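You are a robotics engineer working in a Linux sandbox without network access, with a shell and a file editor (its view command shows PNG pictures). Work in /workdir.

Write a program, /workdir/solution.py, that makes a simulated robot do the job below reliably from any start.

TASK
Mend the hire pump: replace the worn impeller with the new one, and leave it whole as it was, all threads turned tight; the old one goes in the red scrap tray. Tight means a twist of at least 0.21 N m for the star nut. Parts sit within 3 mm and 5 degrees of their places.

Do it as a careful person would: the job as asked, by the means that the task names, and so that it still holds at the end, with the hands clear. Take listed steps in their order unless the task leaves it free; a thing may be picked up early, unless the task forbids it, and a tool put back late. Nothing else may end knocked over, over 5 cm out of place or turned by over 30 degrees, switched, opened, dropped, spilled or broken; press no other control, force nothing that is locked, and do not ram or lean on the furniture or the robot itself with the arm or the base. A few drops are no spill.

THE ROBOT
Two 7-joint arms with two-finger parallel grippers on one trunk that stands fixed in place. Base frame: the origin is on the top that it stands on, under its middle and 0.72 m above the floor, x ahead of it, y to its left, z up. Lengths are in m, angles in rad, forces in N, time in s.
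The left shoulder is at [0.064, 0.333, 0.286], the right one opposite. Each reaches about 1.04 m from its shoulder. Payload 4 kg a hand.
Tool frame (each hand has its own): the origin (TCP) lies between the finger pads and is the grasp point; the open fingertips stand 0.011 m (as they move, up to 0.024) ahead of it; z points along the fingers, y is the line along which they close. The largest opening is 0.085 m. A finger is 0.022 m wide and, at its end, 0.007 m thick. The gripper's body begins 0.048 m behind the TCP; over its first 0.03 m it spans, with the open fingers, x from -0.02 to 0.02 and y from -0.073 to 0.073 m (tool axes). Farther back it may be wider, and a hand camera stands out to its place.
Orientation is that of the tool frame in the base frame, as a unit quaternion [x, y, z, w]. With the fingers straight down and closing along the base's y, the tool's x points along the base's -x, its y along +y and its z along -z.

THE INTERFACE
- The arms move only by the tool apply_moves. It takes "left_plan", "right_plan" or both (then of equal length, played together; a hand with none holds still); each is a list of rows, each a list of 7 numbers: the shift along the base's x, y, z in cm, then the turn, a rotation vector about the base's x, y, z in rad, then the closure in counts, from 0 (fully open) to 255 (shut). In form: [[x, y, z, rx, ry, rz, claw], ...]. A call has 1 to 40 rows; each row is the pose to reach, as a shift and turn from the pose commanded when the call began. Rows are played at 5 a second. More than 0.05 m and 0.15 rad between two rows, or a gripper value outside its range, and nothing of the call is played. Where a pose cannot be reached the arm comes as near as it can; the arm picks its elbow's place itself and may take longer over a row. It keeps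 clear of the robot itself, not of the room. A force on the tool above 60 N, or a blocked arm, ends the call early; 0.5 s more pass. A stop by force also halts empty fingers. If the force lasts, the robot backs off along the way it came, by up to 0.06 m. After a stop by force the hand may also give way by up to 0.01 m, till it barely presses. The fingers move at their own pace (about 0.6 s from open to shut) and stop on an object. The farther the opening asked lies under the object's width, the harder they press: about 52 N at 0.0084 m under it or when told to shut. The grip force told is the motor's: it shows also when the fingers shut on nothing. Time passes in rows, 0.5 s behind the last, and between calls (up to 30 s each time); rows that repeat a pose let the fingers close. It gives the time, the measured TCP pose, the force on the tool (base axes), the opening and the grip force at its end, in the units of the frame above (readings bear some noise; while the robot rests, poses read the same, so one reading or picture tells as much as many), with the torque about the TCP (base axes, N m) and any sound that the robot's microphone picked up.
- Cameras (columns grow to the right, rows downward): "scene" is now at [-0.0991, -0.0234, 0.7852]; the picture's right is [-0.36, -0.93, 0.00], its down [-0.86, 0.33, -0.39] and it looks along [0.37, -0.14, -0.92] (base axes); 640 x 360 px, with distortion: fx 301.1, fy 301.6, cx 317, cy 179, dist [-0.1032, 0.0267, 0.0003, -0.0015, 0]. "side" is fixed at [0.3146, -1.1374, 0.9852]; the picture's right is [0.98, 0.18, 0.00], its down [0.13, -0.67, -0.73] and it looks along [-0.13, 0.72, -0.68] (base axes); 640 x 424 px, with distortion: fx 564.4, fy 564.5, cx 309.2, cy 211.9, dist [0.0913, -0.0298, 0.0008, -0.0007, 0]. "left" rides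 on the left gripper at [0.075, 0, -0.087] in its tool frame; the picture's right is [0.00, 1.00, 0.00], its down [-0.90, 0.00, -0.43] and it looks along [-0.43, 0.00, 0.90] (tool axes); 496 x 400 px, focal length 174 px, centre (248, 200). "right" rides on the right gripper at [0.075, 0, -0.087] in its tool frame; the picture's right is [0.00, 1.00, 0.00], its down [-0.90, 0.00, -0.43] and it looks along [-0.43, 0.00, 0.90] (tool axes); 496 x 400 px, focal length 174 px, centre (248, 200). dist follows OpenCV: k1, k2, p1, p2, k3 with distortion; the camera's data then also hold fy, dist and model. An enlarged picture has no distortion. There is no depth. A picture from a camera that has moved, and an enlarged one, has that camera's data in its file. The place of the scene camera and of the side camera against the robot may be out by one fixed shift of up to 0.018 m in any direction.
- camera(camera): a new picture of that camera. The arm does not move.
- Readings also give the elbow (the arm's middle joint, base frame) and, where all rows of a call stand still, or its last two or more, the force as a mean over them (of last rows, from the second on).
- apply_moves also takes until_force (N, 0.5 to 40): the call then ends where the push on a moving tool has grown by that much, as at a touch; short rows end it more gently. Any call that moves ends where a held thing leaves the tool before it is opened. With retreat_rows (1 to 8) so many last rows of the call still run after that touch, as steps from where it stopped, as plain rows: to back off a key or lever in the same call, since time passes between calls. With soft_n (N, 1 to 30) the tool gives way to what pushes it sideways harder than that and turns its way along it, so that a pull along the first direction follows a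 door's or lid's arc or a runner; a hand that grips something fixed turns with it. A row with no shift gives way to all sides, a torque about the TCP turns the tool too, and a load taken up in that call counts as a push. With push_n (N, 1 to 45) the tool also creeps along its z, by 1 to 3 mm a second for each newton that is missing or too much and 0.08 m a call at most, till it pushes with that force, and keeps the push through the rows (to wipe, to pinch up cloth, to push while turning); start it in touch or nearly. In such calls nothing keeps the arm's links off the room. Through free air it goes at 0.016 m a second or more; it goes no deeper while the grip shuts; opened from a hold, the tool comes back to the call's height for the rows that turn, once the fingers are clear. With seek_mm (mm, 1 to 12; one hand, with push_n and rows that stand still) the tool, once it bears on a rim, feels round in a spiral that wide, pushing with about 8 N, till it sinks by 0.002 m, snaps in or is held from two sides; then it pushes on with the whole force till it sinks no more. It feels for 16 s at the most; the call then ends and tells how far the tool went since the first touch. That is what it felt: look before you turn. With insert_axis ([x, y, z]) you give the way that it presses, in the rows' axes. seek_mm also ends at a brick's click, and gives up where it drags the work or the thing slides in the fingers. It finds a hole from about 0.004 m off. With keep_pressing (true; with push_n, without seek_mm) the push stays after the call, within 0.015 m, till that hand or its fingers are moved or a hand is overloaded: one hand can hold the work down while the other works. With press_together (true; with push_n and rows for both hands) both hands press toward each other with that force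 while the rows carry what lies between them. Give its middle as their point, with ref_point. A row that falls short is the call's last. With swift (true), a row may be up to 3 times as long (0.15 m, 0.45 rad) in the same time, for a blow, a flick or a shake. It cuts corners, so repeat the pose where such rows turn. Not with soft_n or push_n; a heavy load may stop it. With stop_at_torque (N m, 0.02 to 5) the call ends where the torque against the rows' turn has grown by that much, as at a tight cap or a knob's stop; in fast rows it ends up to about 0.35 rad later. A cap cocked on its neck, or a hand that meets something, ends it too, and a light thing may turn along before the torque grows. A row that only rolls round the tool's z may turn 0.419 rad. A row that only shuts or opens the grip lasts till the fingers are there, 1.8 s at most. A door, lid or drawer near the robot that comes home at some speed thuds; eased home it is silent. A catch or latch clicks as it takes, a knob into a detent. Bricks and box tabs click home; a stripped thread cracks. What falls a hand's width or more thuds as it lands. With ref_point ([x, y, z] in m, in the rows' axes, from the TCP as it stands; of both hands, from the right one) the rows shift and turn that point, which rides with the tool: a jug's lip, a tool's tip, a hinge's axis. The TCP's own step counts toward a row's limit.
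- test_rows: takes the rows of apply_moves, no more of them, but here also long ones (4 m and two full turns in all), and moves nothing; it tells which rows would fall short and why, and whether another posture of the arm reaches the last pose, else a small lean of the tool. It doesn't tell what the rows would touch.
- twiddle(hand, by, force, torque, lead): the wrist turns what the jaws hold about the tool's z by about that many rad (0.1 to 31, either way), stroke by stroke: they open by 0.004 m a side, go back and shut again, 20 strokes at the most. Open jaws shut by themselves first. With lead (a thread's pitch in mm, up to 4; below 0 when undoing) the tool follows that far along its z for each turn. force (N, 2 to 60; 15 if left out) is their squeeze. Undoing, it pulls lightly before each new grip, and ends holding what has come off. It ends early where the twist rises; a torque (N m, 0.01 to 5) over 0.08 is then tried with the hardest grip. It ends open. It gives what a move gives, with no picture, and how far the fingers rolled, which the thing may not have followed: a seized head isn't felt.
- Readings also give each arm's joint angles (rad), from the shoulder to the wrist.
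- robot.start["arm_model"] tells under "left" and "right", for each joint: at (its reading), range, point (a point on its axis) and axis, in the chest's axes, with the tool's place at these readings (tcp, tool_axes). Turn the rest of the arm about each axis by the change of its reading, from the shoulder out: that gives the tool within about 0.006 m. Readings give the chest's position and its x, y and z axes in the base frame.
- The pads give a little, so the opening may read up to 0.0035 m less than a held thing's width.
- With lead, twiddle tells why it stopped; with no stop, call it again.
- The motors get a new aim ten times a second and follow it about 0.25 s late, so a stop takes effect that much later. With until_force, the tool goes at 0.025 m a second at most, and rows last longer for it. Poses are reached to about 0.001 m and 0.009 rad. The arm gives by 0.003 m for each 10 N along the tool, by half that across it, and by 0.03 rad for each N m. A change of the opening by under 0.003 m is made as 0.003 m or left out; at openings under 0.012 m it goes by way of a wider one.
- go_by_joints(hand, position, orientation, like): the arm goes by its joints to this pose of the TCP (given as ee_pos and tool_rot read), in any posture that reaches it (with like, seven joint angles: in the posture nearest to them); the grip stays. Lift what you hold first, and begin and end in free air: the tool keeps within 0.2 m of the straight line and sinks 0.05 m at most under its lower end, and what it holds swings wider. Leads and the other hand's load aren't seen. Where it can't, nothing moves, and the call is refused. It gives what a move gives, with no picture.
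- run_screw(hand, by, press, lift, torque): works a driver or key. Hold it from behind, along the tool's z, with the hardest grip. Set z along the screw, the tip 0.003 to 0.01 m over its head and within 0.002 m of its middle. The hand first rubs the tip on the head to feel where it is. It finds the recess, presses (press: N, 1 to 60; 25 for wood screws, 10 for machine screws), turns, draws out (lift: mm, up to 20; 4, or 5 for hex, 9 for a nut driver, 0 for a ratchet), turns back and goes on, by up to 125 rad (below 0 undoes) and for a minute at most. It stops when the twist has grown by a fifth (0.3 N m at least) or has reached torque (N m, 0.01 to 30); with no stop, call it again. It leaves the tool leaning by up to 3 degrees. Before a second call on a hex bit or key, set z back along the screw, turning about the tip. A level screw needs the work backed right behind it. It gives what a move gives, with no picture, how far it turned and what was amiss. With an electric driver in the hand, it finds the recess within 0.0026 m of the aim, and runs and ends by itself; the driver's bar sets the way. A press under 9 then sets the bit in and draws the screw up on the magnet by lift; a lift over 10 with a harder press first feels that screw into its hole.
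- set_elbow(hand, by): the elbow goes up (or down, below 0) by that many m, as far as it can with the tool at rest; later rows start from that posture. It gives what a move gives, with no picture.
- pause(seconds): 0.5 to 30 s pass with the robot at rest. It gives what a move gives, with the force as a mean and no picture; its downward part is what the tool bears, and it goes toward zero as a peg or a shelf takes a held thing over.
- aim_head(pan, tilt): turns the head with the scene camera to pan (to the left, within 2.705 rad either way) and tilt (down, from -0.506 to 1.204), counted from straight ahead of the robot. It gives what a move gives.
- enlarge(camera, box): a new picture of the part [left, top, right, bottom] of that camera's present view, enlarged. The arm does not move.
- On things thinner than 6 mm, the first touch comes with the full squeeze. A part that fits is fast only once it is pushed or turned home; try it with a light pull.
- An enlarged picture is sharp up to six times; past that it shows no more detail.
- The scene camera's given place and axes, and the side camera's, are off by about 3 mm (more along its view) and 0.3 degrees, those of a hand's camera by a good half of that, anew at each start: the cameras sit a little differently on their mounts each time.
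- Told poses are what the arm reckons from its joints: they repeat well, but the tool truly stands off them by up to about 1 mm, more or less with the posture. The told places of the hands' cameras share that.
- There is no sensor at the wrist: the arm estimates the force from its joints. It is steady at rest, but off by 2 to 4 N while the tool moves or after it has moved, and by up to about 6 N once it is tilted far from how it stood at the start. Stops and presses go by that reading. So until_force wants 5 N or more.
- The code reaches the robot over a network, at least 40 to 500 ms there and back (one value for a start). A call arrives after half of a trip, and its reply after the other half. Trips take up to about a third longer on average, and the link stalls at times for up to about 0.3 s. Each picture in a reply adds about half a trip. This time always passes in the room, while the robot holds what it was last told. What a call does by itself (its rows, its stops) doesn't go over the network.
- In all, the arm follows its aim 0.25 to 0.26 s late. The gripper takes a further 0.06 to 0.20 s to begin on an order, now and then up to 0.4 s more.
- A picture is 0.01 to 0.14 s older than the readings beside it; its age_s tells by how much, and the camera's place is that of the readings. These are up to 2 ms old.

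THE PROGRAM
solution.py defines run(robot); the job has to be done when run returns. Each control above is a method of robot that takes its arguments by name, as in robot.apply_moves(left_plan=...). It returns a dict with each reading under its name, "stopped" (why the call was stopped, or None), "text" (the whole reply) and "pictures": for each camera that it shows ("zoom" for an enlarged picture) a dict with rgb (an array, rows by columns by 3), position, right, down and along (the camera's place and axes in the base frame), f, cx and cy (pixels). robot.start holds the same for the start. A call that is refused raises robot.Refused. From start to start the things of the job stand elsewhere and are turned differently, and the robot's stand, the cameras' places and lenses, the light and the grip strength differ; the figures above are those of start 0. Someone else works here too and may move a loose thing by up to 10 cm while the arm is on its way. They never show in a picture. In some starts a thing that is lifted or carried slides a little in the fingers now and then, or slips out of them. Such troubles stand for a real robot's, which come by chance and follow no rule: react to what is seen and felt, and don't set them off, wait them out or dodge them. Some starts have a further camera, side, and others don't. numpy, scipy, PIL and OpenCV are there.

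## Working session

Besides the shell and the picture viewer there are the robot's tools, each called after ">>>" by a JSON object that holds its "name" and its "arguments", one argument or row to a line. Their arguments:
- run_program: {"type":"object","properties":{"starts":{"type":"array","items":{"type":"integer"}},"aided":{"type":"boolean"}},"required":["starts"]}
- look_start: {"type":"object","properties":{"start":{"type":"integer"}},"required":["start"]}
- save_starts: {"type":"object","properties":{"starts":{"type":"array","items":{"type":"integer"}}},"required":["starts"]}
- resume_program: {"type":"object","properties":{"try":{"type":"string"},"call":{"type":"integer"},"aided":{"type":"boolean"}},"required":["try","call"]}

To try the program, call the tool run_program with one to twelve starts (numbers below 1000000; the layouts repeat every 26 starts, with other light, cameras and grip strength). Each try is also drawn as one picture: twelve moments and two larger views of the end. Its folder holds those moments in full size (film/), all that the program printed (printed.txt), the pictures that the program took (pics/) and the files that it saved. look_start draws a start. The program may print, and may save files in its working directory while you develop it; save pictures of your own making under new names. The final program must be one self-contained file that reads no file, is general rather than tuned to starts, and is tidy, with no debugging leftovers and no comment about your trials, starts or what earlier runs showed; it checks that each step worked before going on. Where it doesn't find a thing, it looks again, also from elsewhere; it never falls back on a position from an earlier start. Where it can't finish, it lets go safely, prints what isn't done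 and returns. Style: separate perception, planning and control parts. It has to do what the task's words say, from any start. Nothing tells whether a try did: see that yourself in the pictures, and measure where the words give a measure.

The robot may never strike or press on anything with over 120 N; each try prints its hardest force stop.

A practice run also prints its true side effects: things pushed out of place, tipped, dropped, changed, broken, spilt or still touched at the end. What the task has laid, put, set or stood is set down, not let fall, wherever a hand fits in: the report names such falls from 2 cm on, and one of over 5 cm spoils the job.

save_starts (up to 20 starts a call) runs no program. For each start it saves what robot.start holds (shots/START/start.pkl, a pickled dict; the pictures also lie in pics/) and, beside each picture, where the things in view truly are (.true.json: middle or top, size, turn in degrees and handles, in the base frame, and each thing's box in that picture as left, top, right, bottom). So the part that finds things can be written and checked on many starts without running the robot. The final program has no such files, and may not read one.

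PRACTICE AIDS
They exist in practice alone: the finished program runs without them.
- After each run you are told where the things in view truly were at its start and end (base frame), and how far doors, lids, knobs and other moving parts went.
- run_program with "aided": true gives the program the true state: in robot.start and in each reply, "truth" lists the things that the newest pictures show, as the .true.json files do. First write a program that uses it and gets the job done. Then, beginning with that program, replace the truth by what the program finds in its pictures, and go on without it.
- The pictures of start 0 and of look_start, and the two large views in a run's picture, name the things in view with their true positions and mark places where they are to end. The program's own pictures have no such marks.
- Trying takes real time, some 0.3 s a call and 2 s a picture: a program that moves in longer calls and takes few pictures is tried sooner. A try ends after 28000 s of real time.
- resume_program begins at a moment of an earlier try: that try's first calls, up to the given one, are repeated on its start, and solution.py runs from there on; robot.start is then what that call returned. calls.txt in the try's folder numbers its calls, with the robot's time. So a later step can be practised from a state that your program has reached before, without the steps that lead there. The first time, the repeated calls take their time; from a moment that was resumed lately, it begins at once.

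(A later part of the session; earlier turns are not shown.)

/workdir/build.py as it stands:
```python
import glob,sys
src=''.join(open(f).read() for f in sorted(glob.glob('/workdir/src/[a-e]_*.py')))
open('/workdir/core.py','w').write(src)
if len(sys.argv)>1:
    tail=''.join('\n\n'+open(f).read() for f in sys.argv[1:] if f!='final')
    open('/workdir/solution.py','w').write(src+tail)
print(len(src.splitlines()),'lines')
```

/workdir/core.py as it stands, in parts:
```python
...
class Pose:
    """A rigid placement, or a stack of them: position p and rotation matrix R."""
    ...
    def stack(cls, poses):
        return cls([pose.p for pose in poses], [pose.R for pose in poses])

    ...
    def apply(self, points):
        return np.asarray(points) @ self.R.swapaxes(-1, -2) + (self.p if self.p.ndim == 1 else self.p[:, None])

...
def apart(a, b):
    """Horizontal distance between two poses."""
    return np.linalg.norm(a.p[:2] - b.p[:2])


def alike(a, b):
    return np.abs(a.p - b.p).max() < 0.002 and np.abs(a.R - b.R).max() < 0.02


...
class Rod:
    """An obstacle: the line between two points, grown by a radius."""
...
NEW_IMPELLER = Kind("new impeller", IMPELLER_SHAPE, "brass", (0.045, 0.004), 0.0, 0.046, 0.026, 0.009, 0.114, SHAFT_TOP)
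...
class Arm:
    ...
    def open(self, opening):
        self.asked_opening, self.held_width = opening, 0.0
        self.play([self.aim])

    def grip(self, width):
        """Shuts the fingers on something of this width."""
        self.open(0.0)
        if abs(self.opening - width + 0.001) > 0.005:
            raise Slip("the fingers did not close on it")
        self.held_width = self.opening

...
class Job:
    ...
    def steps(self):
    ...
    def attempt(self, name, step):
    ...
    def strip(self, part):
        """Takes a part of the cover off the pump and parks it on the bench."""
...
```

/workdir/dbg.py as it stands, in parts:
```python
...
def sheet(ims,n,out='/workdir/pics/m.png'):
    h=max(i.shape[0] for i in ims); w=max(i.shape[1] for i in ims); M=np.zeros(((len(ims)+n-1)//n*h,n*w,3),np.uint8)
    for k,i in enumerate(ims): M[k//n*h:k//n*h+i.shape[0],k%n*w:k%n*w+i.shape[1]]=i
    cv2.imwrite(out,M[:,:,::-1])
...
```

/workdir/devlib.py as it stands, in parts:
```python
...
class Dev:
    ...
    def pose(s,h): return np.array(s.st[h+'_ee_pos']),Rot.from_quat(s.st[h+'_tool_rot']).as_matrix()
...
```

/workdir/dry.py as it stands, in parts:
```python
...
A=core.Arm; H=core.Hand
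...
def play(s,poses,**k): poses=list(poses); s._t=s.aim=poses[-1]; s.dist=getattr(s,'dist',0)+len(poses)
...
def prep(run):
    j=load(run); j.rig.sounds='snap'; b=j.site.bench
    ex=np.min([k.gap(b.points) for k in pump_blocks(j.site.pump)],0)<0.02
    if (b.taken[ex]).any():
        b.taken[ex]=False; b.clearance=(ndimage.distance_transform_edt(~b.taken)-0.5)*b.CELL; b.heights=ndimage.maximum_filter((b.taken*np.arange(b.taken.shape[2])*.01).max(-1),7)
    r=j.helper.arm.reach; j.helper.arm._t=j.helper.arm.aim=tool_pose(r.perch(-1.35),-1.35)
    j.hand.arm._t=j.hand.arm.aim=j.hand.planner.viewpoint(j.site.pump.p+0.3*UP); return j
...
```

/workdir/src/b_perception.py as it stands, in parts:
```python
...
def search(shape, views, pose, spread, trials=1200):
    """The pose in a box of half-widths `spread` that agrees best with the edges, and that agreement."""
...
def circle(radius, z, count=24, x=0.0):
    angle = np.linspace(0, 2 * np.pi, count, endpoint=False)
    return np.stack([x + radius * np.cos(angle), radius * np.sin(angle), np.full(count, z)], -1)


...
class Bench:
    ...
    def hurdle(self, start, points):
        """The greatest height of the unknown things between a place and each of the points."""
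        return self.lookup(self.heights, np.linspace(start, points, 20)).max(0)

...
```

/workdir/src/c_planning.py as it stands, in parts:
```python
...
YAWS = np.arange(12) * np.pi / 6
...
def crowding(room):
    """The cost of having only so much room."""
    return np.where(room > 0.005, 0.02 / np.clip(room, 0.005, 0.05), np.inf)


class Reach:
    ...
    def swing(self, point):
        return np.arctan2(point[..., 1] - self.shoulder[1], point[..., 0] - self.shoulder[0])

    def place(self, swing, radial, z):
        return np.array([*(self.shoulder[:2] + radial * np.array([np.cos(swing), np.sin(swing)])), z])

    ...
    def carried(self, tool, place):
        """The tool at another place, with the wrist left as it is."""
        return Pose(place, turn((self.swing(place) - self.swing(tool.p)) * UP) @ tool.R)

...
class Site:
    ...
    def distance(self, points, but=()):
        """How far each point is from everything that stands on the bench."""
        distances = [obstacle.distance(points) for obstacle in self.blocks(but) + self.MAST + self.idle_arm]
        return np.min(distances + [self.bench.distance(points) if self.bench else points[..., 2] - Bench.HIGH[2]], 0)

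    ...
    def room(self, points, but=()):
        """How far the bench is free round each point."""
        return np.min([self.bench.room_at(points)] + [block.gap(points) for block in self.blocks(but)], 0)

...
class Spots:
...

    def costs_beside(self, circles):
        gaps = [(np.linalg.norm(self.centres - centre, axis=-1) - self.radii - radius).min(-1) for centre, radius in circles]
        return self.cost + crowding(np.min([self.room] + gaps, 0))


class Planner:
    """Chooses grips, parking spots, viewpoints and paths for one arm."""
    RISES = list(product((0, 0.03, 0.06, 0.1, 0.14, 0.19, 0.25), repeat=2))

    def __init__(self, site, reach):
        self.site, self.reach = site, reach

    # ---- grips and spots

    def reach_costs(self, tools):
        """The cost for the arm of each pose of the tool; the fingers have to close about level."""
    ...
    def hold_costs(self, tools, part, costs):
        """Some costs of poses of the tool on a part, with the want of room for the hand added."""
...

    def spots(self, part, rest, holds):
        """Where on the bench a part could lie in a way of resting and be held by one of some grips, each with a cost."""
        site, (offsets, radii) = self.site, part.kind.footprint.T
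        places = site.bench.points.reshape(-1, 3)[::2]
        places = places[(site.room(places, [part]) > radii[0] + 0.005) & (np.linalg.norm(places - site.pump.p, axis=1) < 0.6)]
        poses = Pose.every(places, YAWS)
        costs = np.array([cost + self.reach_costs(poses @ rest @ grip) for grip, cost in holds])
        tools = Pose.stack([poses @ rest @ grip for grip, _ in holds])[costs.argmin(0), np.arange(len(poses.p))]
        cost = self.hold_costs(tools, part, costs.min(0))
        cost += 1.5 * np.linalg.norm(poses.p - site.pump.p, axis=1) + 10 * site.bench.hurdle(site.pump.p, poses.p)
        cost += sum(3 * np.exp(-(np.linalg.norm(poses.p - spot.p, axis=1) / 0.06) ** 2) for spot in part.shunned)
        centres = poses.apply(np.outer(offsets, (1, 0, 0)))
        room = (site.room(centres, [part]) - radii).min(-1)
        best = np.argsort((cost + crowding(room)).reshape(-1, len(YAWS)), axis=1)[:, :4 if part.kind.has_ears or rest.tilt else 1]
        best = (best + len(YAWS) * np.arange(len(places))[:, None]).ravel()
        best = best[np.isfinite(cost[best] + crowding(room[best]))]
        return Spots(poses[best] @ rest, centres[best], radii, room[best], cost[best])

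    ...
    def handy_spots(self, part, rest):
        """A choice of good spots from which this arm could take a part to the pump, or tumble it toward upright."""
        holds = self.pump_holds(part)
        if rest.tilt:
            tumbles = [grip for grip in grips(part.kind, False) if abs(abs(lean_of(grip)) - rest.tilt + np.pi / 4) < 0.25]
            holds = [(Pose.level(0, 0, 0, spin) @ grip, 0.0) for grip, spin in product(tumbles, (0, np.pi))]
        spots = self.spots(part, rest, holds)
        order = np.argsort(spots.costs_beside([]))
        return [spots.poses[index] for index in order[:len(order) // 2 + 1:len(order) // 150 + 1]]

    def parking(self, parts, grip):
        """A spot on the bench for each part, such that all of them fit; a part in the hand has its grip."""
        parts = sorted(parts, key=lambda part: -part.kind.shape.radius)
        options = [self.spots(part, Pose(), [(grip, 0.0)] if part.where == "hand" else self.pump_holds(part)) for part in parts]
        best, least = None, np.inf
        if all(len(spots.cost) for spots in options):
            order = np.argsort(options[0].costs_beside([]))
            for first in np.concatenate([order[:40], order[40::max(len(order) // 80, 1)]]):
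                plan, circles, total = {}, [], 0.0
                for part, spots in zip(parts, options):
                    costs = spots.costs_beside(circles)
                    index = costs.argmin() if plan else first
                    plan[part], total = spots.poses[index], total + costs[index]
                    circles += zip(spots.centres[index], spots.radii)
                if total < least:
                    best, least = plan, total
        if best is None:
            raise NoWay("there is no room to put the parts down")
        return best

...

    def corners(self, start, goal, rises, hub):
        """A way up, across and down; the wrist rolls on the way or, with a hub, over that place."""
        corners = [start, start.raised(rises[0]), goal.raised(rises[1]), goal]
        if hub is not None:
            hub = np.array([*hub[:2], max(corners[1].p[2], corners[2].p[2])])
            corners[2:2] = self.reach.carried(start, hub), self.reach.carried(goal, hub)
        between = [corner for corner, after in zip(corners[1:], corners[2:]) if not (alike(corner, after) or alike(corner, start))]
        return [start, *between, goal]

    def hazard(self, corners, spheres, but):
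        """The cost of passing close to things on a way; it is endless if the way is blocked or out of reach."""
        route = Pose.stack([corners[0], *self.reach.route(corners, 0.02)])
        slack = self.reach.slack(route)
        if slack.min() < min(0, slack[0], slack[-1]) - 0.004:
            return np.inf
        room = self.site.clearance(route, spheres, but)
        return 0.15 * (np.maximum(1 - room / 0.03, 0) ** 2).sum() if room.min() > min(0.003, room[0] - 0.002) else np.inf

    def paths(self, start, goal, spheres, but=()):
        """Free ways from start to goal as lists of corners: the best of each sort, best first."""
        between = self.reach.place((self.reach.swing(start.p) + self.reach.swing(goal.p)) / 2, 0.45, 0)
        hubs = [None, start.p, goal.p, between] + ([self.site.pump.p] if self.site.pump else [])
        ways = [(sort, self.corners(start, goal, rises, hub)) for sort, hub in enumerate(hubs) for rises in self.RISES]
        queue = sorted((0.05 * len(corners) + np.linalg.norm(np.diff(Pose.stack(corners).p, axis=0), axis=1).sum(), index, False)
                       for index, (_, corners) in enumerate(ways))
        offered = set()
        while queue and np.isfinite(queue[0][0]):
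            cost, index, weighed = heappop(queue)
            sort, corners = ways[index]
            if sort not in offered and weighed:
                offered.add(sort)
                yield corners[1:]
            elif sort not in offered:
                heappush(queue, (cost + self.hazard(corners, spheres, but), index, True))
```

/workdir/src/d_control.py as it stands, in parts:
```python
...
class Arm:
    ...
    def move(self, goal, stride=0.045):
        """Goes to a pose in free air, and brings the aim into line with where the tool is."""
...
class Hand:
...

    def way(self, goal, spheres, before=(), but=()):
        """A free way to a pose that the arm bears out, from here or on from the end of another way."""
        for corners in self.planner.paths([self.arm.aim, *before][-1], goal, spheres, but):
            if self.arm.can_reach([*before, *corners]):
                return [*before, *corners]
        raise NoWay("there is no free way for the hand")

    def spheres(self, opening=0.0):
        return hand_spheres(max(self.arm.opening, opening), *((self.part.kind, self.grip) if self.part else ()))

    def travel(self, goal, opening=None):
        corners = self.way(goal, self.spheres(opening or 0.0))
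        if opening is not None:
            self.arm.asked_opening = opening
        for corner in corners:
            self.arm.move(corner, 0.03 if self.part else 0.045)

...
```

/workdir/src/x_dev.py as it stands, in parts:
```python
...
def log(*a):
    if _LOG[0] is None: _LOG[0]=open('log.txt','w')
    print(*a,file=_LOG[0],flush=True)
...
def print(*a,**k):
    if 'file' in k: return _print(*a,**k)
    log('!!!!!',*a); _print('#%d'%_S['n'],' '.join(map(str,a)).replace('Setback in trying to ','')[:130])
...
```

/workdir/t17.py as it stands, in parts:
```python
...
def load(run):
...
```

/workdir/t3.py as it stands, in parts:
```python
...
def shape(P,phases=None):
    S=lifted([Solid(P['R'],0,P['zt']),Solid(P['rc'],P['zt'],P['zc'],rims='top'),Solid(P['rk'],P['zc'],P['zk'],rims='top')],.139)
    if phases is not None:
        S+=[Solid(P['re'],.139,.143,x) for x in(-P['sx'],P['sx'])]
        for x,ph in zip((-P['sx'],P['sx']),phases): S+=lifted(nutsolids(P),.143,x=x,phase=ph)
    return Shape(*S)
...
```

```bash
cd /workdir && cat > slips.py <<'E'
import glob,re,sys
for f in sorted(glob.glob('runs/*/log.txt')):
    L=open(f).read().split('\n'); step=''
    for i,l in enumerate(L):
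        if l.startswith('====='): step=l[6:].split(' real')[0]
        if 'held thing left' in l:
            m=re.search(r'#(\d+) \w t(\d+) (\d+)r (\[.*?\]) (\S+) .*-> (\[.*?\]) h\S+ (l\S+).* (w\S+).*row (\d+)',l)
            key=[k for k in('nut','strainer','wear plate','new impeller','worn') if k in step]
            aft=next((x.strip() for x in L[i:i+60] if x.startswith('      T') and key and key[0] in x and '0.155)' not in x),'')
            print(f.split('/')[1],step[:22],*(m.groups() if m else [l[:150]]),'|',aft[2:75])
E
python3 slips.py; ls runs | wc -l; for r in 019 020 021 022 024; do echo $r $(ls runs | grep ^$r | sed 's/.*start//' | tr '\n' ' '); done
```

```text
021_start0 take off the star nut 205 361 2 [-0.1 0.1 -40.0] -0.00 [40.2 -120.0 63.8] l0.1 w0.0 2 | star nut (0.1, -0.086, 0.012) 156.0 180 [0.0, 0.024]
021_start2 put the worn impeller  248 442 13 [0.0 0.0 36.0] 0.00 [190.5 -195.7 196.3] l17.3 w0.0 13 | worn impeller (0.19, -0.2, 0.133) 90.0 0 [0.115, 0.151]
022_start0 fit the new impeller 385 548 12 [0.0 0.0 35.0] 0.00 [131.5 164.1 68.5] l17.3 w0.0 7 | new impeller (0.129, 0.168, 0.018) -8.0 0 [0.0, 0.036]
022_start15 fit the new impeller 343 488 7 [0.0 0.0 190.0] 0.00 [211.5 -282.8 250.8] l0.2 w0.0 7 | new impeller (0.227, -0.284, 0.018) 50.0 0 [0.0, 0.036]
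022_start18 put the worn impeller  306 497 3 [0.0 0.0 60.0] 0.00 [109.7 -97.1 259.0] l11.4 w0.0 3 | worn impeller (0.11, -0.1, 0.133) -90.0 0 [0.115, 0.151]
022_start18 fit the new impeller 639 919 5 [120.8 41.2 0.2] 0.00 [327.6 -399.7 83.1] l17.1 w0.0 4 | new impeller (0.288, -0.419, 0.018) 149.0 0 [0.0, 0.036]
022_start7 fit the new impeller 378 563 3 [-59.1 -60.6 0.0] -0.26 [252.2 189.3 81.9] l5.7 w0.0 3 | new impeller (0.29, 0.23, 0.018) -121.0 0 [0.0, 0.036]
022_start8 take off the strainer 224 437 11 [0.0 0.0 30.9] 0.00 [419.1 -4.7 230.2] l11.6 w11.2 11 | 
024_start0 screw a star nut tight 530 744 20 [150.3 -1.9 65.0] 2.58 [86.5 -120.7 184.2] l0.4 w0.0 7 | star nut (0.099, -0.279, 0.015) 101.0 90 [-0.004, 0.033]
024_start15 take off the strainer 266 401 2 [0.0 0.0 30.0] 0.00 [108.9 -99.6 257.8] l0.3 w1.6 2 | strainer (0.109, -0.1, 0.163) -90.0 0 [0.139, 0.187]
024_start7 fit the new impeller 295 475 5 [0.0 0.0 140.0] 0.00 [304.7 191.9 186.1] l0.0 w0.0 4 | new impeller (0.296, 0.203, 0.018) -119.0 0 [0.0, 0.036]
024_start8 take off the wear plat 246 468 12 [-195.1 283.0 -24.9] -0.79 [326.2 132.6 222.2] l17.4 w29.6 6 | wear plate (0.37, 0.198, 0.015) -117.0 171 [-0.014, 0.044]
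024_start8 fit the new impeller 303 556 5 [0.0 0.0 140.0] 0.00 [284.1 158.0 221.2] l0.3 w0.0 5 | new impeller (0.282, 0.162, 0.018) 90.0 0 [0.0, 0.036]
64
019 9
020 9
021 0 1 10 12 2 3 4 5 6 7 8 9
022 0 1 12 15 17 18 2 25 7 8
024 0 1 12 15 17 18 2 25 7 8
```

```bash
cd /workdir && python3 - <<'E'
from dbg import *
import glob
ims=[]
for n in (535,547,550,553):
    f=glob.glob(f'runs/024_start0/pics/{n}_*.png')[0]; ims.append(cv2.resize(cv2.imread(f)[:,:,::-1],(496,400)))
sheet(ims,4)
E
```

```text
Traceback (most recent call last):
  File "<stdin>", line 5, in <module>
IndexError: list index out of range
```

View /workdir/pics/m.png

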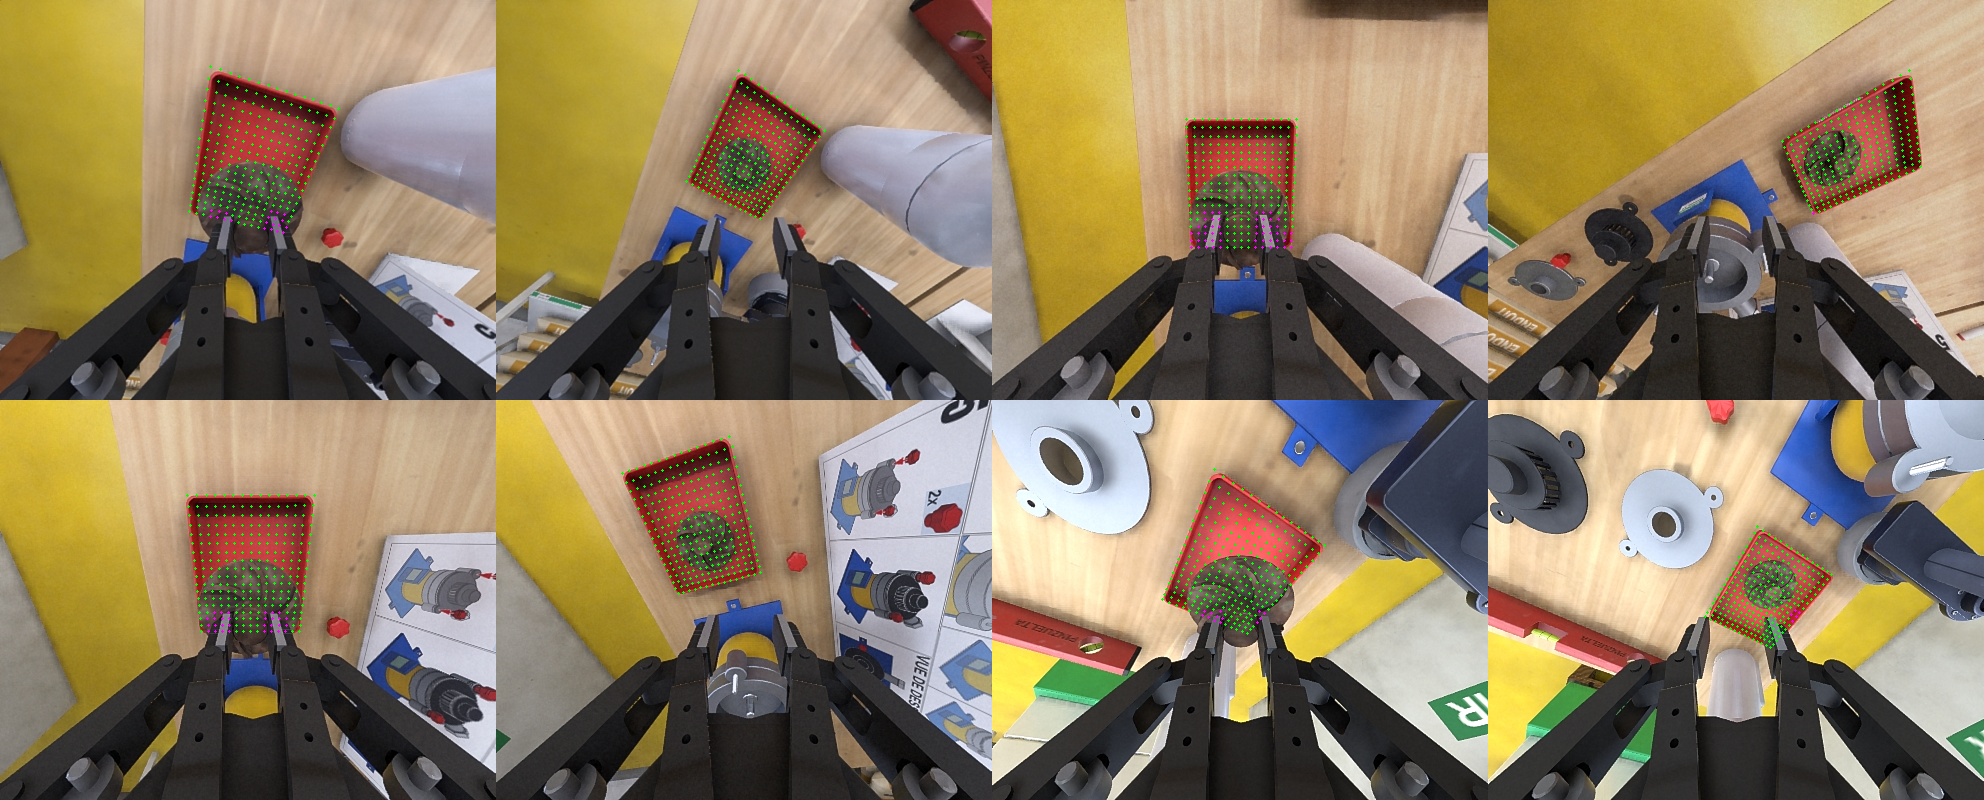

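```bash
cd /workdir && ls runs/024_start0/pics | grep png | awk -F_ '$1>525 && $1<575' | tr '\n' ' '; python3 - <<'E'
from dbg import *
import glob
fs=sorted(f for f in glob.glob('runs/024_start0/pics/*.png') if 530<int(f.split('/')[-1].split('_')[0])<560)
print(fs)
sheet([cv2.resize(cv2.imread(f)[:,:,::-1],(496,400)) for f in [fs[0]]+fs[4:7]],4)
E
```

```text
571_zoom.png []Traceback (most recent call last):
  File "<stdin>", line 5, in <module>
IndexError: list index out of range
```

```bash
cd /workdir && ls runs/024_start0/pics | grep png | sort -n | tr '\n' ' ' | cut -c1-900; python3 - <<'E'
from dbg import *
import glob
ims=[]
for f in ('l_553','l_544'):
    k,vs,near,tr=pickle.load(open(f'runs/024_start0/{f}.pkl','rb'))
    ims+=[cv2.resize(v['rgb'],(496,400)) for v in vs][:2]
sheet(ims,4)
E
```

```text
000_left.png 000_right.png 000_scene.png 000_side.png 007_scene.png 009_scene.png 011_scene.png 012_right.png 016_left.png 019_left.png 023_left.png 026_left.png 029_left.png 033_left.png 036_left.png 037_zoom.png 041_left.png 042_zoom.png 045_left.png 046_zoom.png 050_left.png 051_zoom.png 053_scene.png 169_zoom.png 175_zoom.png 259_zoom.png 265_zoom.png 282_zoom.png 287_zoom.png 302_zoom.png 307_zoom.png 320_left.png 324_zoom.png 329_zoom.png 332_left.png 342_zoom.png 352_zoom.png 358_zoom.png 387_zoom.png 396_zoom.png 401_zoom.png 411_zoom.png 422_zoom.png 427_zoom.png 439_zoom.png 448_zoom.png 571_zoom.png 584_left.png 587_zoom.png 590_zoom.png 593_zoom.png 596_left.png 599_zoom.png 602_zoom.png 605_zoom.png 608_zoom.png 614_zoom.png 617_zoom.png 621_zoom.png 627_zoom.png 631_left.png 634_zoom.png 637_zoom.png 640_zoom.png 643_left.png 647_left.png 650_zoom.png 653_zoom.png 656_left.
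```

View /workdir/pics/m.png

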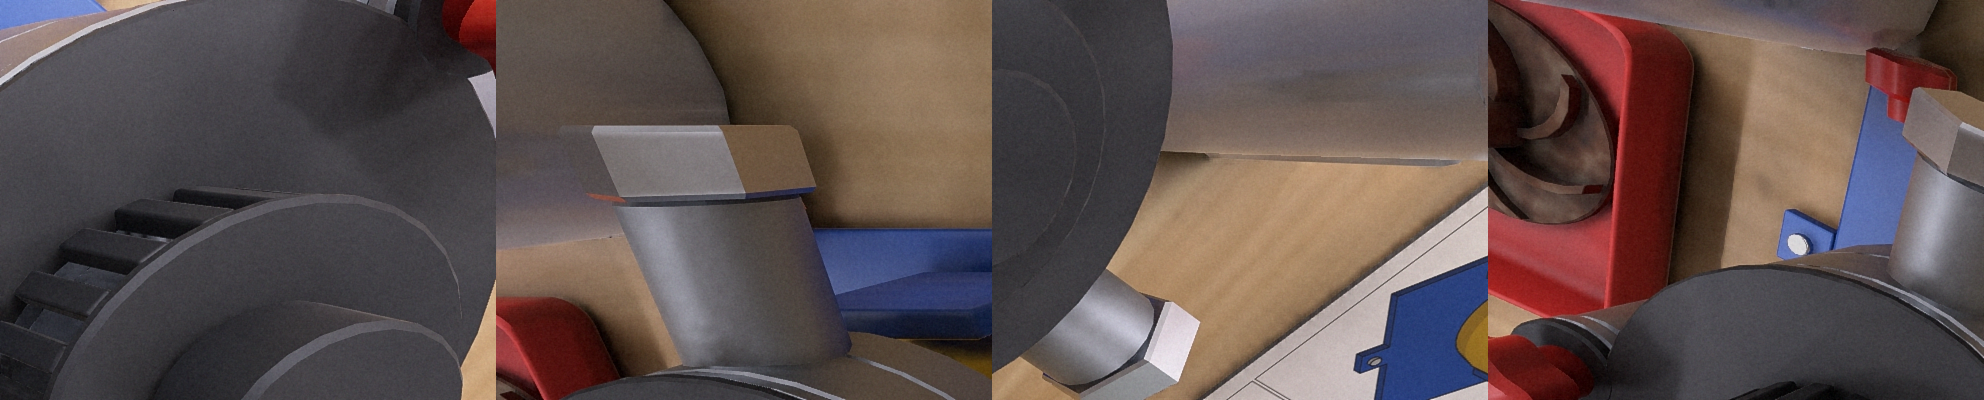

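```bash
cd /workdir && grep -h "< choose\|> put_down\|=====" runs/024_start8/log.txt | head -24 | cut -c1-130; cat t17.py | head -50; cat dry.py
```

```text
===== find the pump real 0
===== survey the bench real 11
===== take off the star nut real 76
  > put_down (220.0 60.0 0.0 y-150.0 t0.0)
===== take off the star nut real 283
  > put_down (380.0 180.0 0.0 y-105.0 t0.0)
===== take off the strainer real 486
  < choose ('(416.7 -6.7 139.0 y135.1 t0.0)', 'lean 0.20', '(110.0 130.0 0.0 y30.0 t0.0)')
  > put_down (110.0 130.0 0.0 y30.0 t0.0)
===== take off the wear plate real 520
  < choose ('(416.7 -6.7 134.0 y135.1 t0.0)', 'lean 0.30', '(220.0 280.0 0.0 y90.0 t0.0)')
  > put_down (220.0 280.0 0.0 y90.0 t0.0)
===== put the worn impeller in the scrap tray real 570
  < choose ('(416.7 -6.7 114.0 y-134.9 t0.0)', 'lean -0.10', '(588.0 -166.0 4.0 y-135.0 t0.0)')
  > put_down (590.0 -160.0 4.0 y-135.0 t0.0)
===== fit the new impeller real 612
  < choose ('(284.6 160.2 0.0 y-75.0 t0.0)', 'lean -0.00', '(416.7 -6.7 114.0 y-134.9 t0.0)')
  < choose ('(284.6 160.2 0.0 y-75.0 t0.0)', 'lean -0.00', '(416.7 -6.7 114.0 y-134.9 t0.0)')
  < choose ('(280.9 163.0 0.0 y-75.0 t0.0)', 'lean -0.00', '(416.7 -6.7 114.0 y-134.9 t0.0)')
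  < choose ('(280.9 163.0 0.0 y-75.0 t0.0)', 'lean -0.00', '(416.7 -6.7 114.0 y-134.9 t0.0)')
===== press the new impeller home real 695
===== refit the wear plate real 713
===== let go real 759
===== take the hand away real 761
from dbg import *
from t9 import draw
import sys,time,glob
def load(run):
    s=int(run.split('start')[1]); d=pickle.load(open(f'runs/{run}/site.pkl','rb'))
    class R: start=pickle.load(open(f'shots/{s%26}/start.pkl','rb')); Refused=ValueError
    j=Job(R); site=j.site; site.pump=Pose(*d['pump']); site.tray=Pose(*d['tray'])
    site.bench=Bench.__new__(Bench); site.bench.__dict__.update(d['bench']); site.idle_arm=[Rod(*x) for x in d['idle']]
    for part in (j.strainer,j.wear_plate,j.worn,j.new): part.pose=part.home=site.pump.raised(part.kind.seat)
    for nut,side in zip(j.nuts,(-1,1)): nut.pose=nut.home=site.pump@Pose((side*STUD_X,0,NUT.seat))
    site.parts,site.to_park=[*j.cover,j.worn,j.new],list(j.cover); j.new.pose,j.new.where=Pose(d['new']),'loose'
    return j
if __name__=='__main__':
    ims=[]
    for run in sys.argv[1:]:
        j=load(run)
        try: plan=j.hand.planner.parking(j.cover,None)
        except Setback: plan={}
        ims.append(draw(j,None,plan,run))
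    sheet(ims,4)
"""offline dry run of the planning with a teleporting arm"""
import sys,time,glob,os
os.environ['OMP_NUM_THREADS']=os.environ['OPENBLAS_NUM_THREADS']='1'
from t17 import *
import builtins
A=core.Arm; H=core.Hand
A.tool=property(lambda s:s.__dict__.get('_t') or Pose(s.reading('ee_pos'),Rotation.from_quat(s.reading('tool_rot')).as_matrix()))
A.opening=property(lambda s:s.held_width or s.asked_opening)
A.turned_over=False
A.can_reach=lambda s,p:True
def play(s,poses,**k): poses=list(poses); s._t=s.aim=poses[-1]; s.dist=getattr(s,'dist',0)+len(poses)
A.play=play
def probe(s,z,f,stride=0):
    s._t=s.aim=Pose((*s.aim.p[:2],z+(0.006 if f in(6,8) and stride==0 else 0)),s.aim.R); return False
A.probe=probe
def grip(s,w): s.asked_opening=0; s.held_width=w
A.grip=grip; A.look=lambda s,p=None:None
def links(s):
    sh=s.reach.shoulder; w=s.reach.wrist(s.tool); return [Rod(sh,sh+(0,0,.42),.055),Rod(sh+(0,0,.42),w,.055),Rod(w,s.tool.p,.09)]
A.links=property(links)
core.measure_held=lambda *a:None; core.find_tray=lambda *a:None
def sight(s,p,sh=0): s.site.note(p,p.pose); return True
H.sight=sight; H.nip=lambda *a:True; H.comes_off=lambda s:s.part.where=='pump' and s.part in s.site.to_park
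_rd=A.reading
A.reading=lambda s,w:[0,0,60] if w=='force' else _rd(s,w)
def prep(run):
    j=load(run); j.rig.sounds='snap'; b=j.site.bench
    ex=np.min([k.gap(b.points) for k in pump_blocks(j.site.pump)],0)<0.02
    if (b.taken[ex]).any():
        b.taken[ex]=False; b.clearance=(ndimage.distance_transform_edt(~b.taken)-0.5)*b.CELL; b.heights=ndimage.maximum_filter((b.taken*np.arange(b.taken.shape[2])*.01).max(-1),7)
    r=j.helper.arm.reach; j.helper.arm._t=j.helper.arm.aim=tool_pose(r.perch(-1.35),-1.35)
    j.hand.arm._t=j.hand.arm.aim=j.hand.planner.viewpoint(j.site.pump.p+0.3*UP); return j
def whole(run):
    j=prep(run); out=[]; t0=time.time(); core.print=lambda *a:out.append(' '.join(a)[21:]); j.ATTEMPTS=3
    for name,step in j.steps()[2:]:
        if not j.attempt(name,step): out.append('FAILED '+name); break
    return run,round(time.time()-t0),j.worker.arm.dist,getattr(j.helper.arm,'dist',0),out
def sites():
    R={}
    for f in sorted(glob.glob('runs/0*/site.pkl')): R[int(f.split('start')[1].split('/')[0])%26]=f.split('/')[1]
    return [R[k] for k in sorted(R)]
if __name__=='__main__':
    from multiprocessing import Pool
    for r in Pool(os.cpu_count()).imap(whole,sys.argv[1:] or sites()): print(*r)
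```

```bash
cd /workdir && python3 - <<'E'
p='src/c_planning.py'; s=open(p).read()
a=s.index('    def corners(self, start, goal, rises, hub)'); b=s.index('    def hazard(')
s=s[:a]+'''    def rolling(self, hub, start, goal):
        """The two middle corners of a way on which the wrist rolls high over a place or, with none, on the move."""
        if hub is None:
            return start, goal
        hub = np.array([*hub[:2], max(start.p[2], goal.p[2])])
        return self.reach.carried(start, hub), self.reach.carried(goal, hub)

    def stepping(self, hub, like, start, goal):
        """The two middle corners of a way that is level but for a step over a place, made with the wrist as in a pose."""
        return [self.reach.carried(like, np.array([*hub[:2], end.p[2]])) for end in (start, goal)]

    def ways(self, start, goal, load):
        """Ways up, across and down, each as its sort and its six corners."""
        between = self.reach.place((self.reach.swing(start.p) + self.reach.swing(goal.p)) / 2, 0.45, 0)
        hubs = [None, start.p, goal.p, between] + ([self.site.pump.p] if self.site.pump else [])
        sorts = [(partial(self.rolling, hub), self.RISES) for hub in hubs]
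        if load:
            hubs = self.site.pump.apply(np.vstack([circle(radius, 0, 20) for radius in (0.15, 0.19, 0.24)]))
            hubs = hubs[self.site.room(hubs, [load]) > load.kind.disc[0] + 0.01]
            hubs = sorted(hubs, key=lambda hub: apart(start, Pose(hub)) + apart(goal, Pose(hub)))[:14]
            sorts += [(partial(self.stepping, hub, like), self.RISES[:3]) for hub, like in product(hubs, (start, goal))]
        for sort, (middle, rises) in enumerate(sorts):
            for first, last in product(map(start.raised, rises), map(goal.raised, rises)):
                yield sort, [start, first, *middle(first, last), last, goal]

    def efforts(self, ways, load):
        """The cost of each way by its length and, with a load, by how far and onto what that could fall."""
        places = np.array([[corner.p for corner in corners] for corners in ways])
        lengths = np.linalg.norm(np.diff(places, axis=1), axis=-1)
        weights = 1.0
        if load:
            points = np.linspace(places[:, :-1], places[:, 1:], 12)
            fall = np.clip((points[..., 2] - load.kind.grip_height) / 0.15, 0, 1.5)
            crowded = np.clip(1 - (self.site.room(points, [load]) - load.kind.disc[0]) / 0.05, 0, 1)
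            weights += (fall * (3 + 9 * crowded)).mean(0)
        return (lengths * weights + 0.05 * (lengths > 0.002)).sum(-1)

'''+s[b:]
a=s.index('    def paths(')
s=s[:a]+'''    def paths(self, start, goal, spheres, but=(), load=None):
        """Free ways from start to goal as lists of corners: the best of each sort, best first."""
        sorts, ways = zip(*self.ways(start, goal, load))
        queue = sorted((cost, index, False) for index, cost in enumerate(self.efforts(ways, load)))
        offered = set()
        while queue and np.isfinite(queue[0][0]):
            cost, index, weighed = heappop(queue)
            corners = [corner for corner, after in zip(ways[index][1:], ways[index][2:])
                       if not (alike(corner, after) or alike(corner, start))] + [goal]
            if sorts[index] not in offered and weighed:
                offered.add(sorts[index])
                yield corners
            elif sorts[index] not in offered:
                heappush(queue, (cost + self.hazard([start, *corners], spheres, but), index, True))
'''
s=s.replace("RISES = list(product((0, 0.03, 0.06, 0.1, 0.14, 0.19, 0.25), repeat=2))","RISES = (0, 0.03, 0.06, 0.1, 0.14, 0.19, 0.25)")
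open(p,'w').write(s)
p='src/d_control.py'; s=open(p).read()
s=s.replace('''    def way(self, goal, spheres, before=(), but=()):
        """A free way to a pose that the arm bears out, from here or on from the end of another way."""
        for corners in self.planner.paths([self.arm.aim, *before][-1], goal, spheres, but):''','''    def way(self, goal, spheres, before=(), but=(), load=None):
        """A free way to a pose that the arm bears out, from here or on from the end of another way."""
        for corners in islice(self.planner.paths([self.arm.aim, *before][-1], goal, spheres, but, load), 12):''')
s=s.replace("corners = self.way(goal, self.spheres(opening or 0.0))","corners = self.way(goal, self.spheres(opening or 0.0), load=self.part)")
open(p,'w').write(s)
E
python3 build.py; cat > t20.py <<'E'
"""draw the carries of a dry run"""
from dry import *
COL={'star nut':(255,0,0),'strainer':(0,0,0),'wear plate':(255,255,255),'new impeller':(255,255,0),'worn impeller':(255,0,255)}
def one(run):
    j=prep(run); out=[]; core.print=lambda *a:out.append(' '.join(a)[21:]); j.ATTEMPTS=3; t0=time.time()
    K=9; b=j.site.bench; c=j.site.pump.p; px=lambda q:(int(300-(q[1]-c[1])*100*K*.75),int(300-(q[0]-c[0])*100*K*.75))
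    yy,xx=np.mgrid[:600,:600]; P=np.stack([c[0]+(300-yy)/K/75,c[1]+(300-xx)/K/75,0*xx],-1)
    base=np.zeros((600,600,3),np.uint8); base[j.site.room(P)>0]=(200,170,130); ims=[base.copy(),base.copy()]
    def play2(s,poses,**k):
        poses=list(poses); h=j.hand
        if h.part and h.part.where=='hand':
            im=ims[int(not j.site.to_park and h.part is not j.worn)]
            for a,q in zip([s.aim]+poses,poses):
                z=q.p[2]-h.part.kind.grip_height
                cv2.line(im,px(a.p),px(q.p),COL[h.part.kind.name],1+int(z/0.04))
                if z<0.04 and apart(a,q)<1e-3: cv2.circle(im,px(q.p),int(h.part.kind.disc[0]*K*75),COL[h.part.kind.name],1)
        play(s,poses,**k)
    A.play=play2
    for name,step in j.steps()[2:]:
        if not j.attempt(name,step): out.append('FAILED '+name); break
    print(run,round(time.time()-t0),j.worker.arm.dist,out,flush=True)
    for im in ims: cv2.putText(im,run,(5,20),0,.6,(0,255,0),1)
    return [cv2.resize(im,(450,450),interpolation=cv2.INTER_AREA) for im in ims]
if __name__=='__main__':
    from multiprocessing import Pool
    sheet(sum(Pool(2).map(one,sys.argv[1:]),[]),4)
E
python3 t20.py 024_start0 024_start8 024_start15 024_start12 024_start17 024_start25
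```

```text
1876 lines
024_start8 11 1213 []
024_start0 11 1293 []
024_start12 10 1326 []
024_start15 13 1231 []
024_start25 13 1300 []
024_start17 18 1226 []
```

View /workdir/pics/m.png

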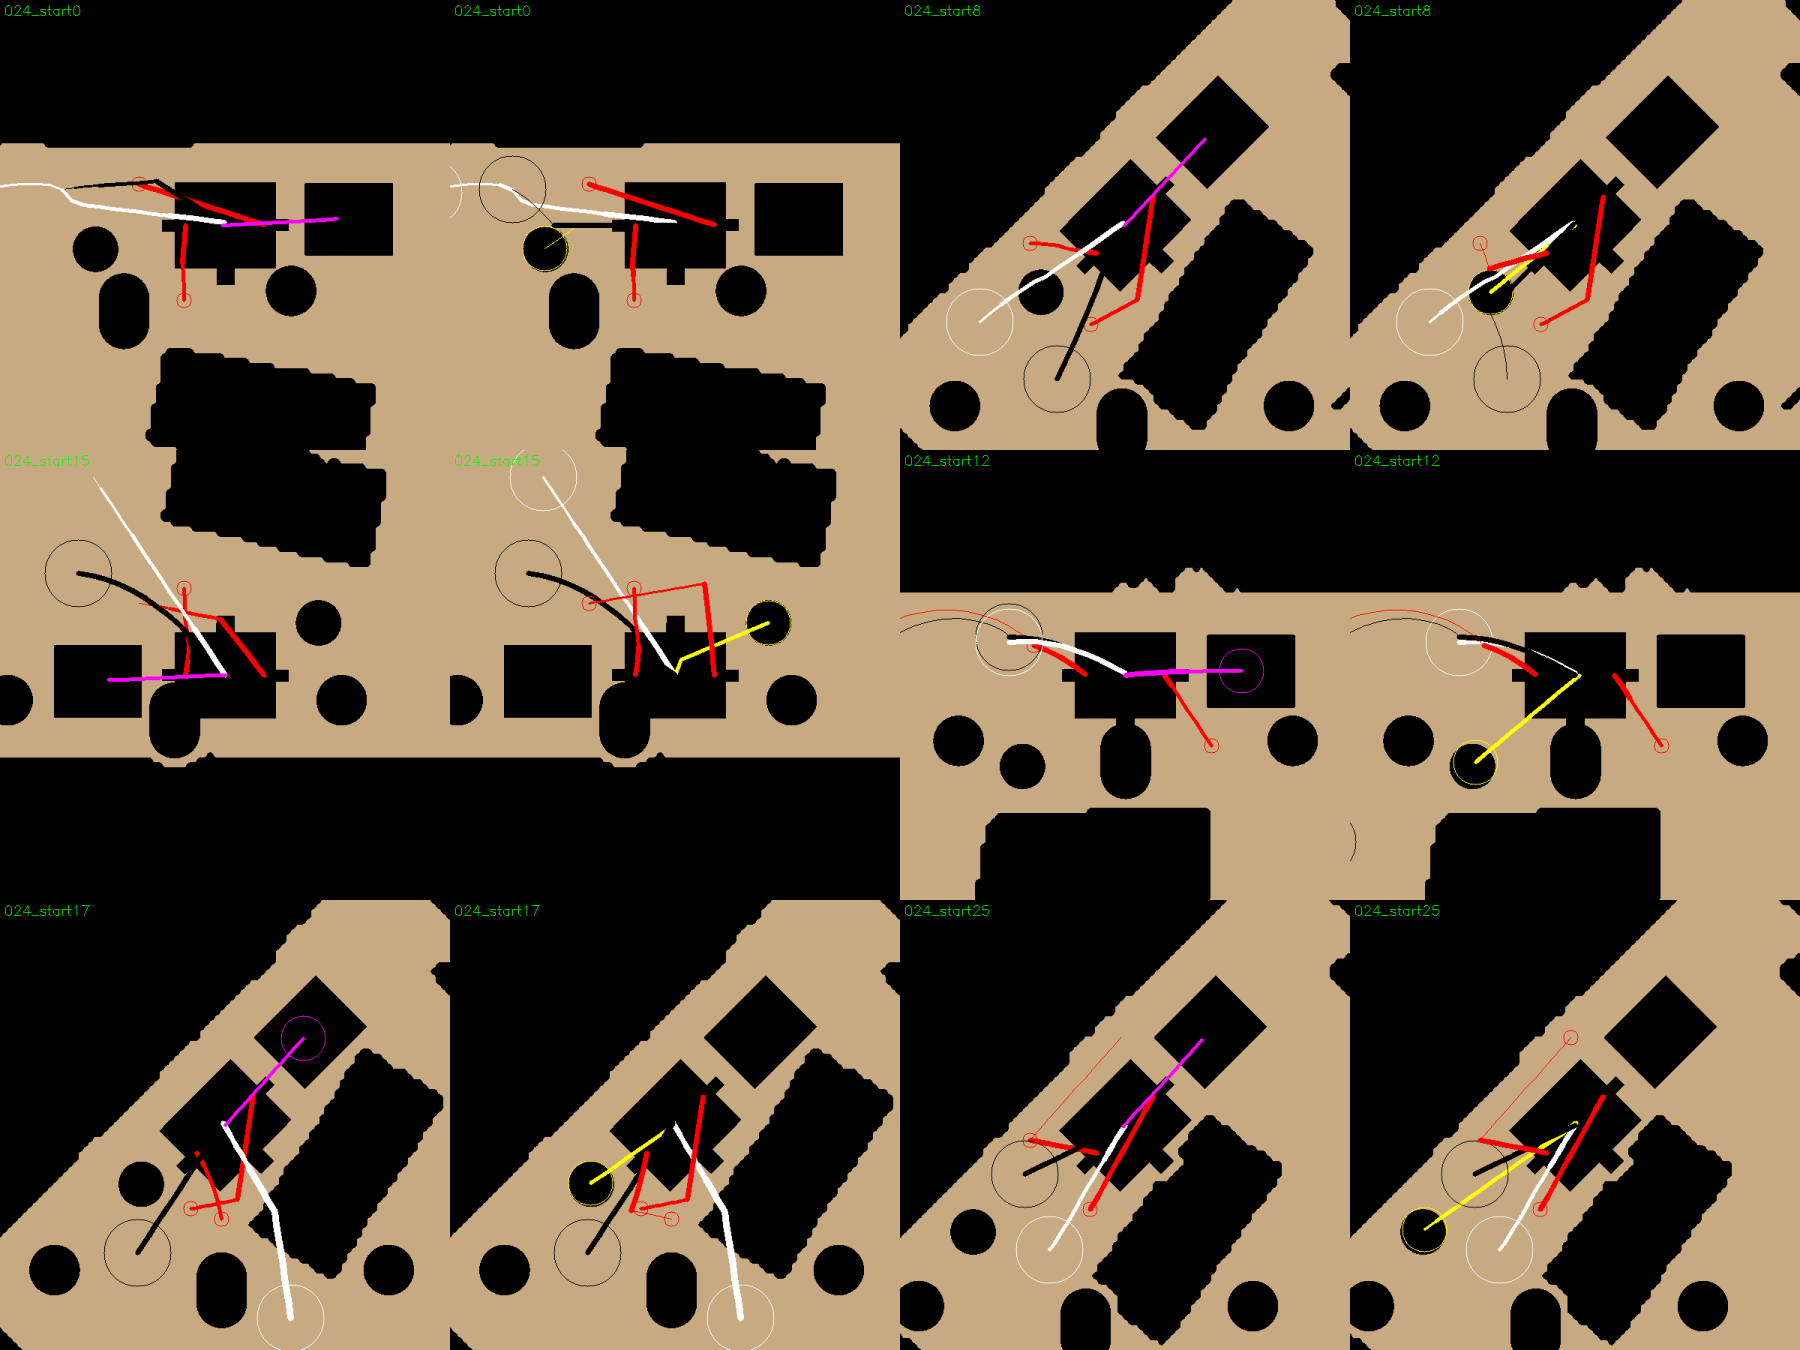

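```bash
cd /workdir && python3 - <<'E'
p='src/c_planning.py'; s=open(p).read()
s=s.replace('''    def costs_beside(self, circles):
        gaps = [(np.linalg.norm(self.centres - centre, axis=-1) - self.radii - radius).min(-1) for centre, radius in circles]
        return self.cost + crowding(np.min([self.room] + gaps, 0))
''','''    def costs_beside(self, circles=(), lanes=()):
        """The costs with some circles taken, and with some lanes over which other parts will be carried."""
        gaps = [(np.linalg.norm(self.centres - centre, axis=-1) - self.radii - radius).min(-1) for centre, radius in circles]
        overflown = sum(np.clip(0.5 - (lane.distance(self.poses.p) - self.radii[0]) / 0.06, 0, 1) for lane in lanes)
        return self.cost + crowding(np.min([self.room] + gaps, 0)) + 0.8 * overflown
''')
s=s.replace('''        cost = self.hold_costs(tools, part, costs.min(0))
        cost += 1.5 * np.linalg.norm(poses.p - site.pump.p, axis=1) + 10 * site.bench.hurdle(site.pump.p, poses.p)
''','''        exposure = self.exposure(np.linspace(site.pump.p, places, 20), part).mean(0)
        carry = (1.5 + 5 * exposure) * np.linalg.norm(places - site.pump.p, axis=1) + 10 * site.bench.hurdle(site.pump.p, places)
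        cost = self.hold_costs(tools, part, costs.min(0)) + np.repeat(carry, len(YAWS))
''')
s=s.replace('''    def spots(self, part, rest, holds):''','''    def exposure(self, points, part):
        """From 0 to 1, how far a part would meet other things or the bench's edge if it fell at each point."""
        return np.clip(0.5 - (self.site.room(points, [part]) - part.kind.disc[0]) / 0.06, 0, 1)

    def spots(self, part, rest, holds):''')
s=s.replace('''            crowded = np.clip(1 - (self.site.room(points, [load]) - load.kind.disc[0]) / 0.05, 0, 1)
            weights += (fall * (3 + 9 * crowded)).mean(0)''','''            weights += (fall * (2 + 10 * self.exposure(points, load))).mean(0)''')
s=s.replace("costs_beside([])","costs_beside()")
s=s.replace('''        """A spot on the bench for each part, such that all of them fit; a part in the hand has its grip."""
        parts = sorted(parts, key=lambda part: -part.kind.shape.radius)
''','''        """A spot on the bench for each part, such that all of them fit; a part in the hand has its grip."""
        parts, pump = parts[::-1], self.site.pump.p
        waiting = [Rod(pump, part.pose.p, part.kind.disc[0]) for part in self.site.parts
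                   if part.kind is NEW_IMPELLER and part.where == "loose"]
''')
s=s.replace('''                plan, circles, total = {}, [], 0.0
                for part, spots in zip(parts, options):
                    costs = spots.costs_beside(circles)
''','''                plan, circles, lanes, total = {}, [], list(waiting), 0.0
                for part, spots in zip(parts, options):
                    costs = spots.costs_beside(circles, lanes)
''')
s=s.replace('''                    circles += zip(spots.centres[index], spots.radii)
''','''                    circles += zip(spots.centres[index], spots.radii)
                    lanes.append(Rod(pump, plan[part].p, part.kind.disc[0]))
''')
open(p,'w').write(s)
E
python3 build.py; python3 t20.py 024_start0 024_start8 024_start15 024_start12 024_start17 024_start25
```

```text
1885 lines
024_start8 10 1163 []
024_start0 11 1245 []
024_start15 12 1299 []
024_start12 11 1246 []
024_start25 11 1283 []
024_start17 17 1222 []
```

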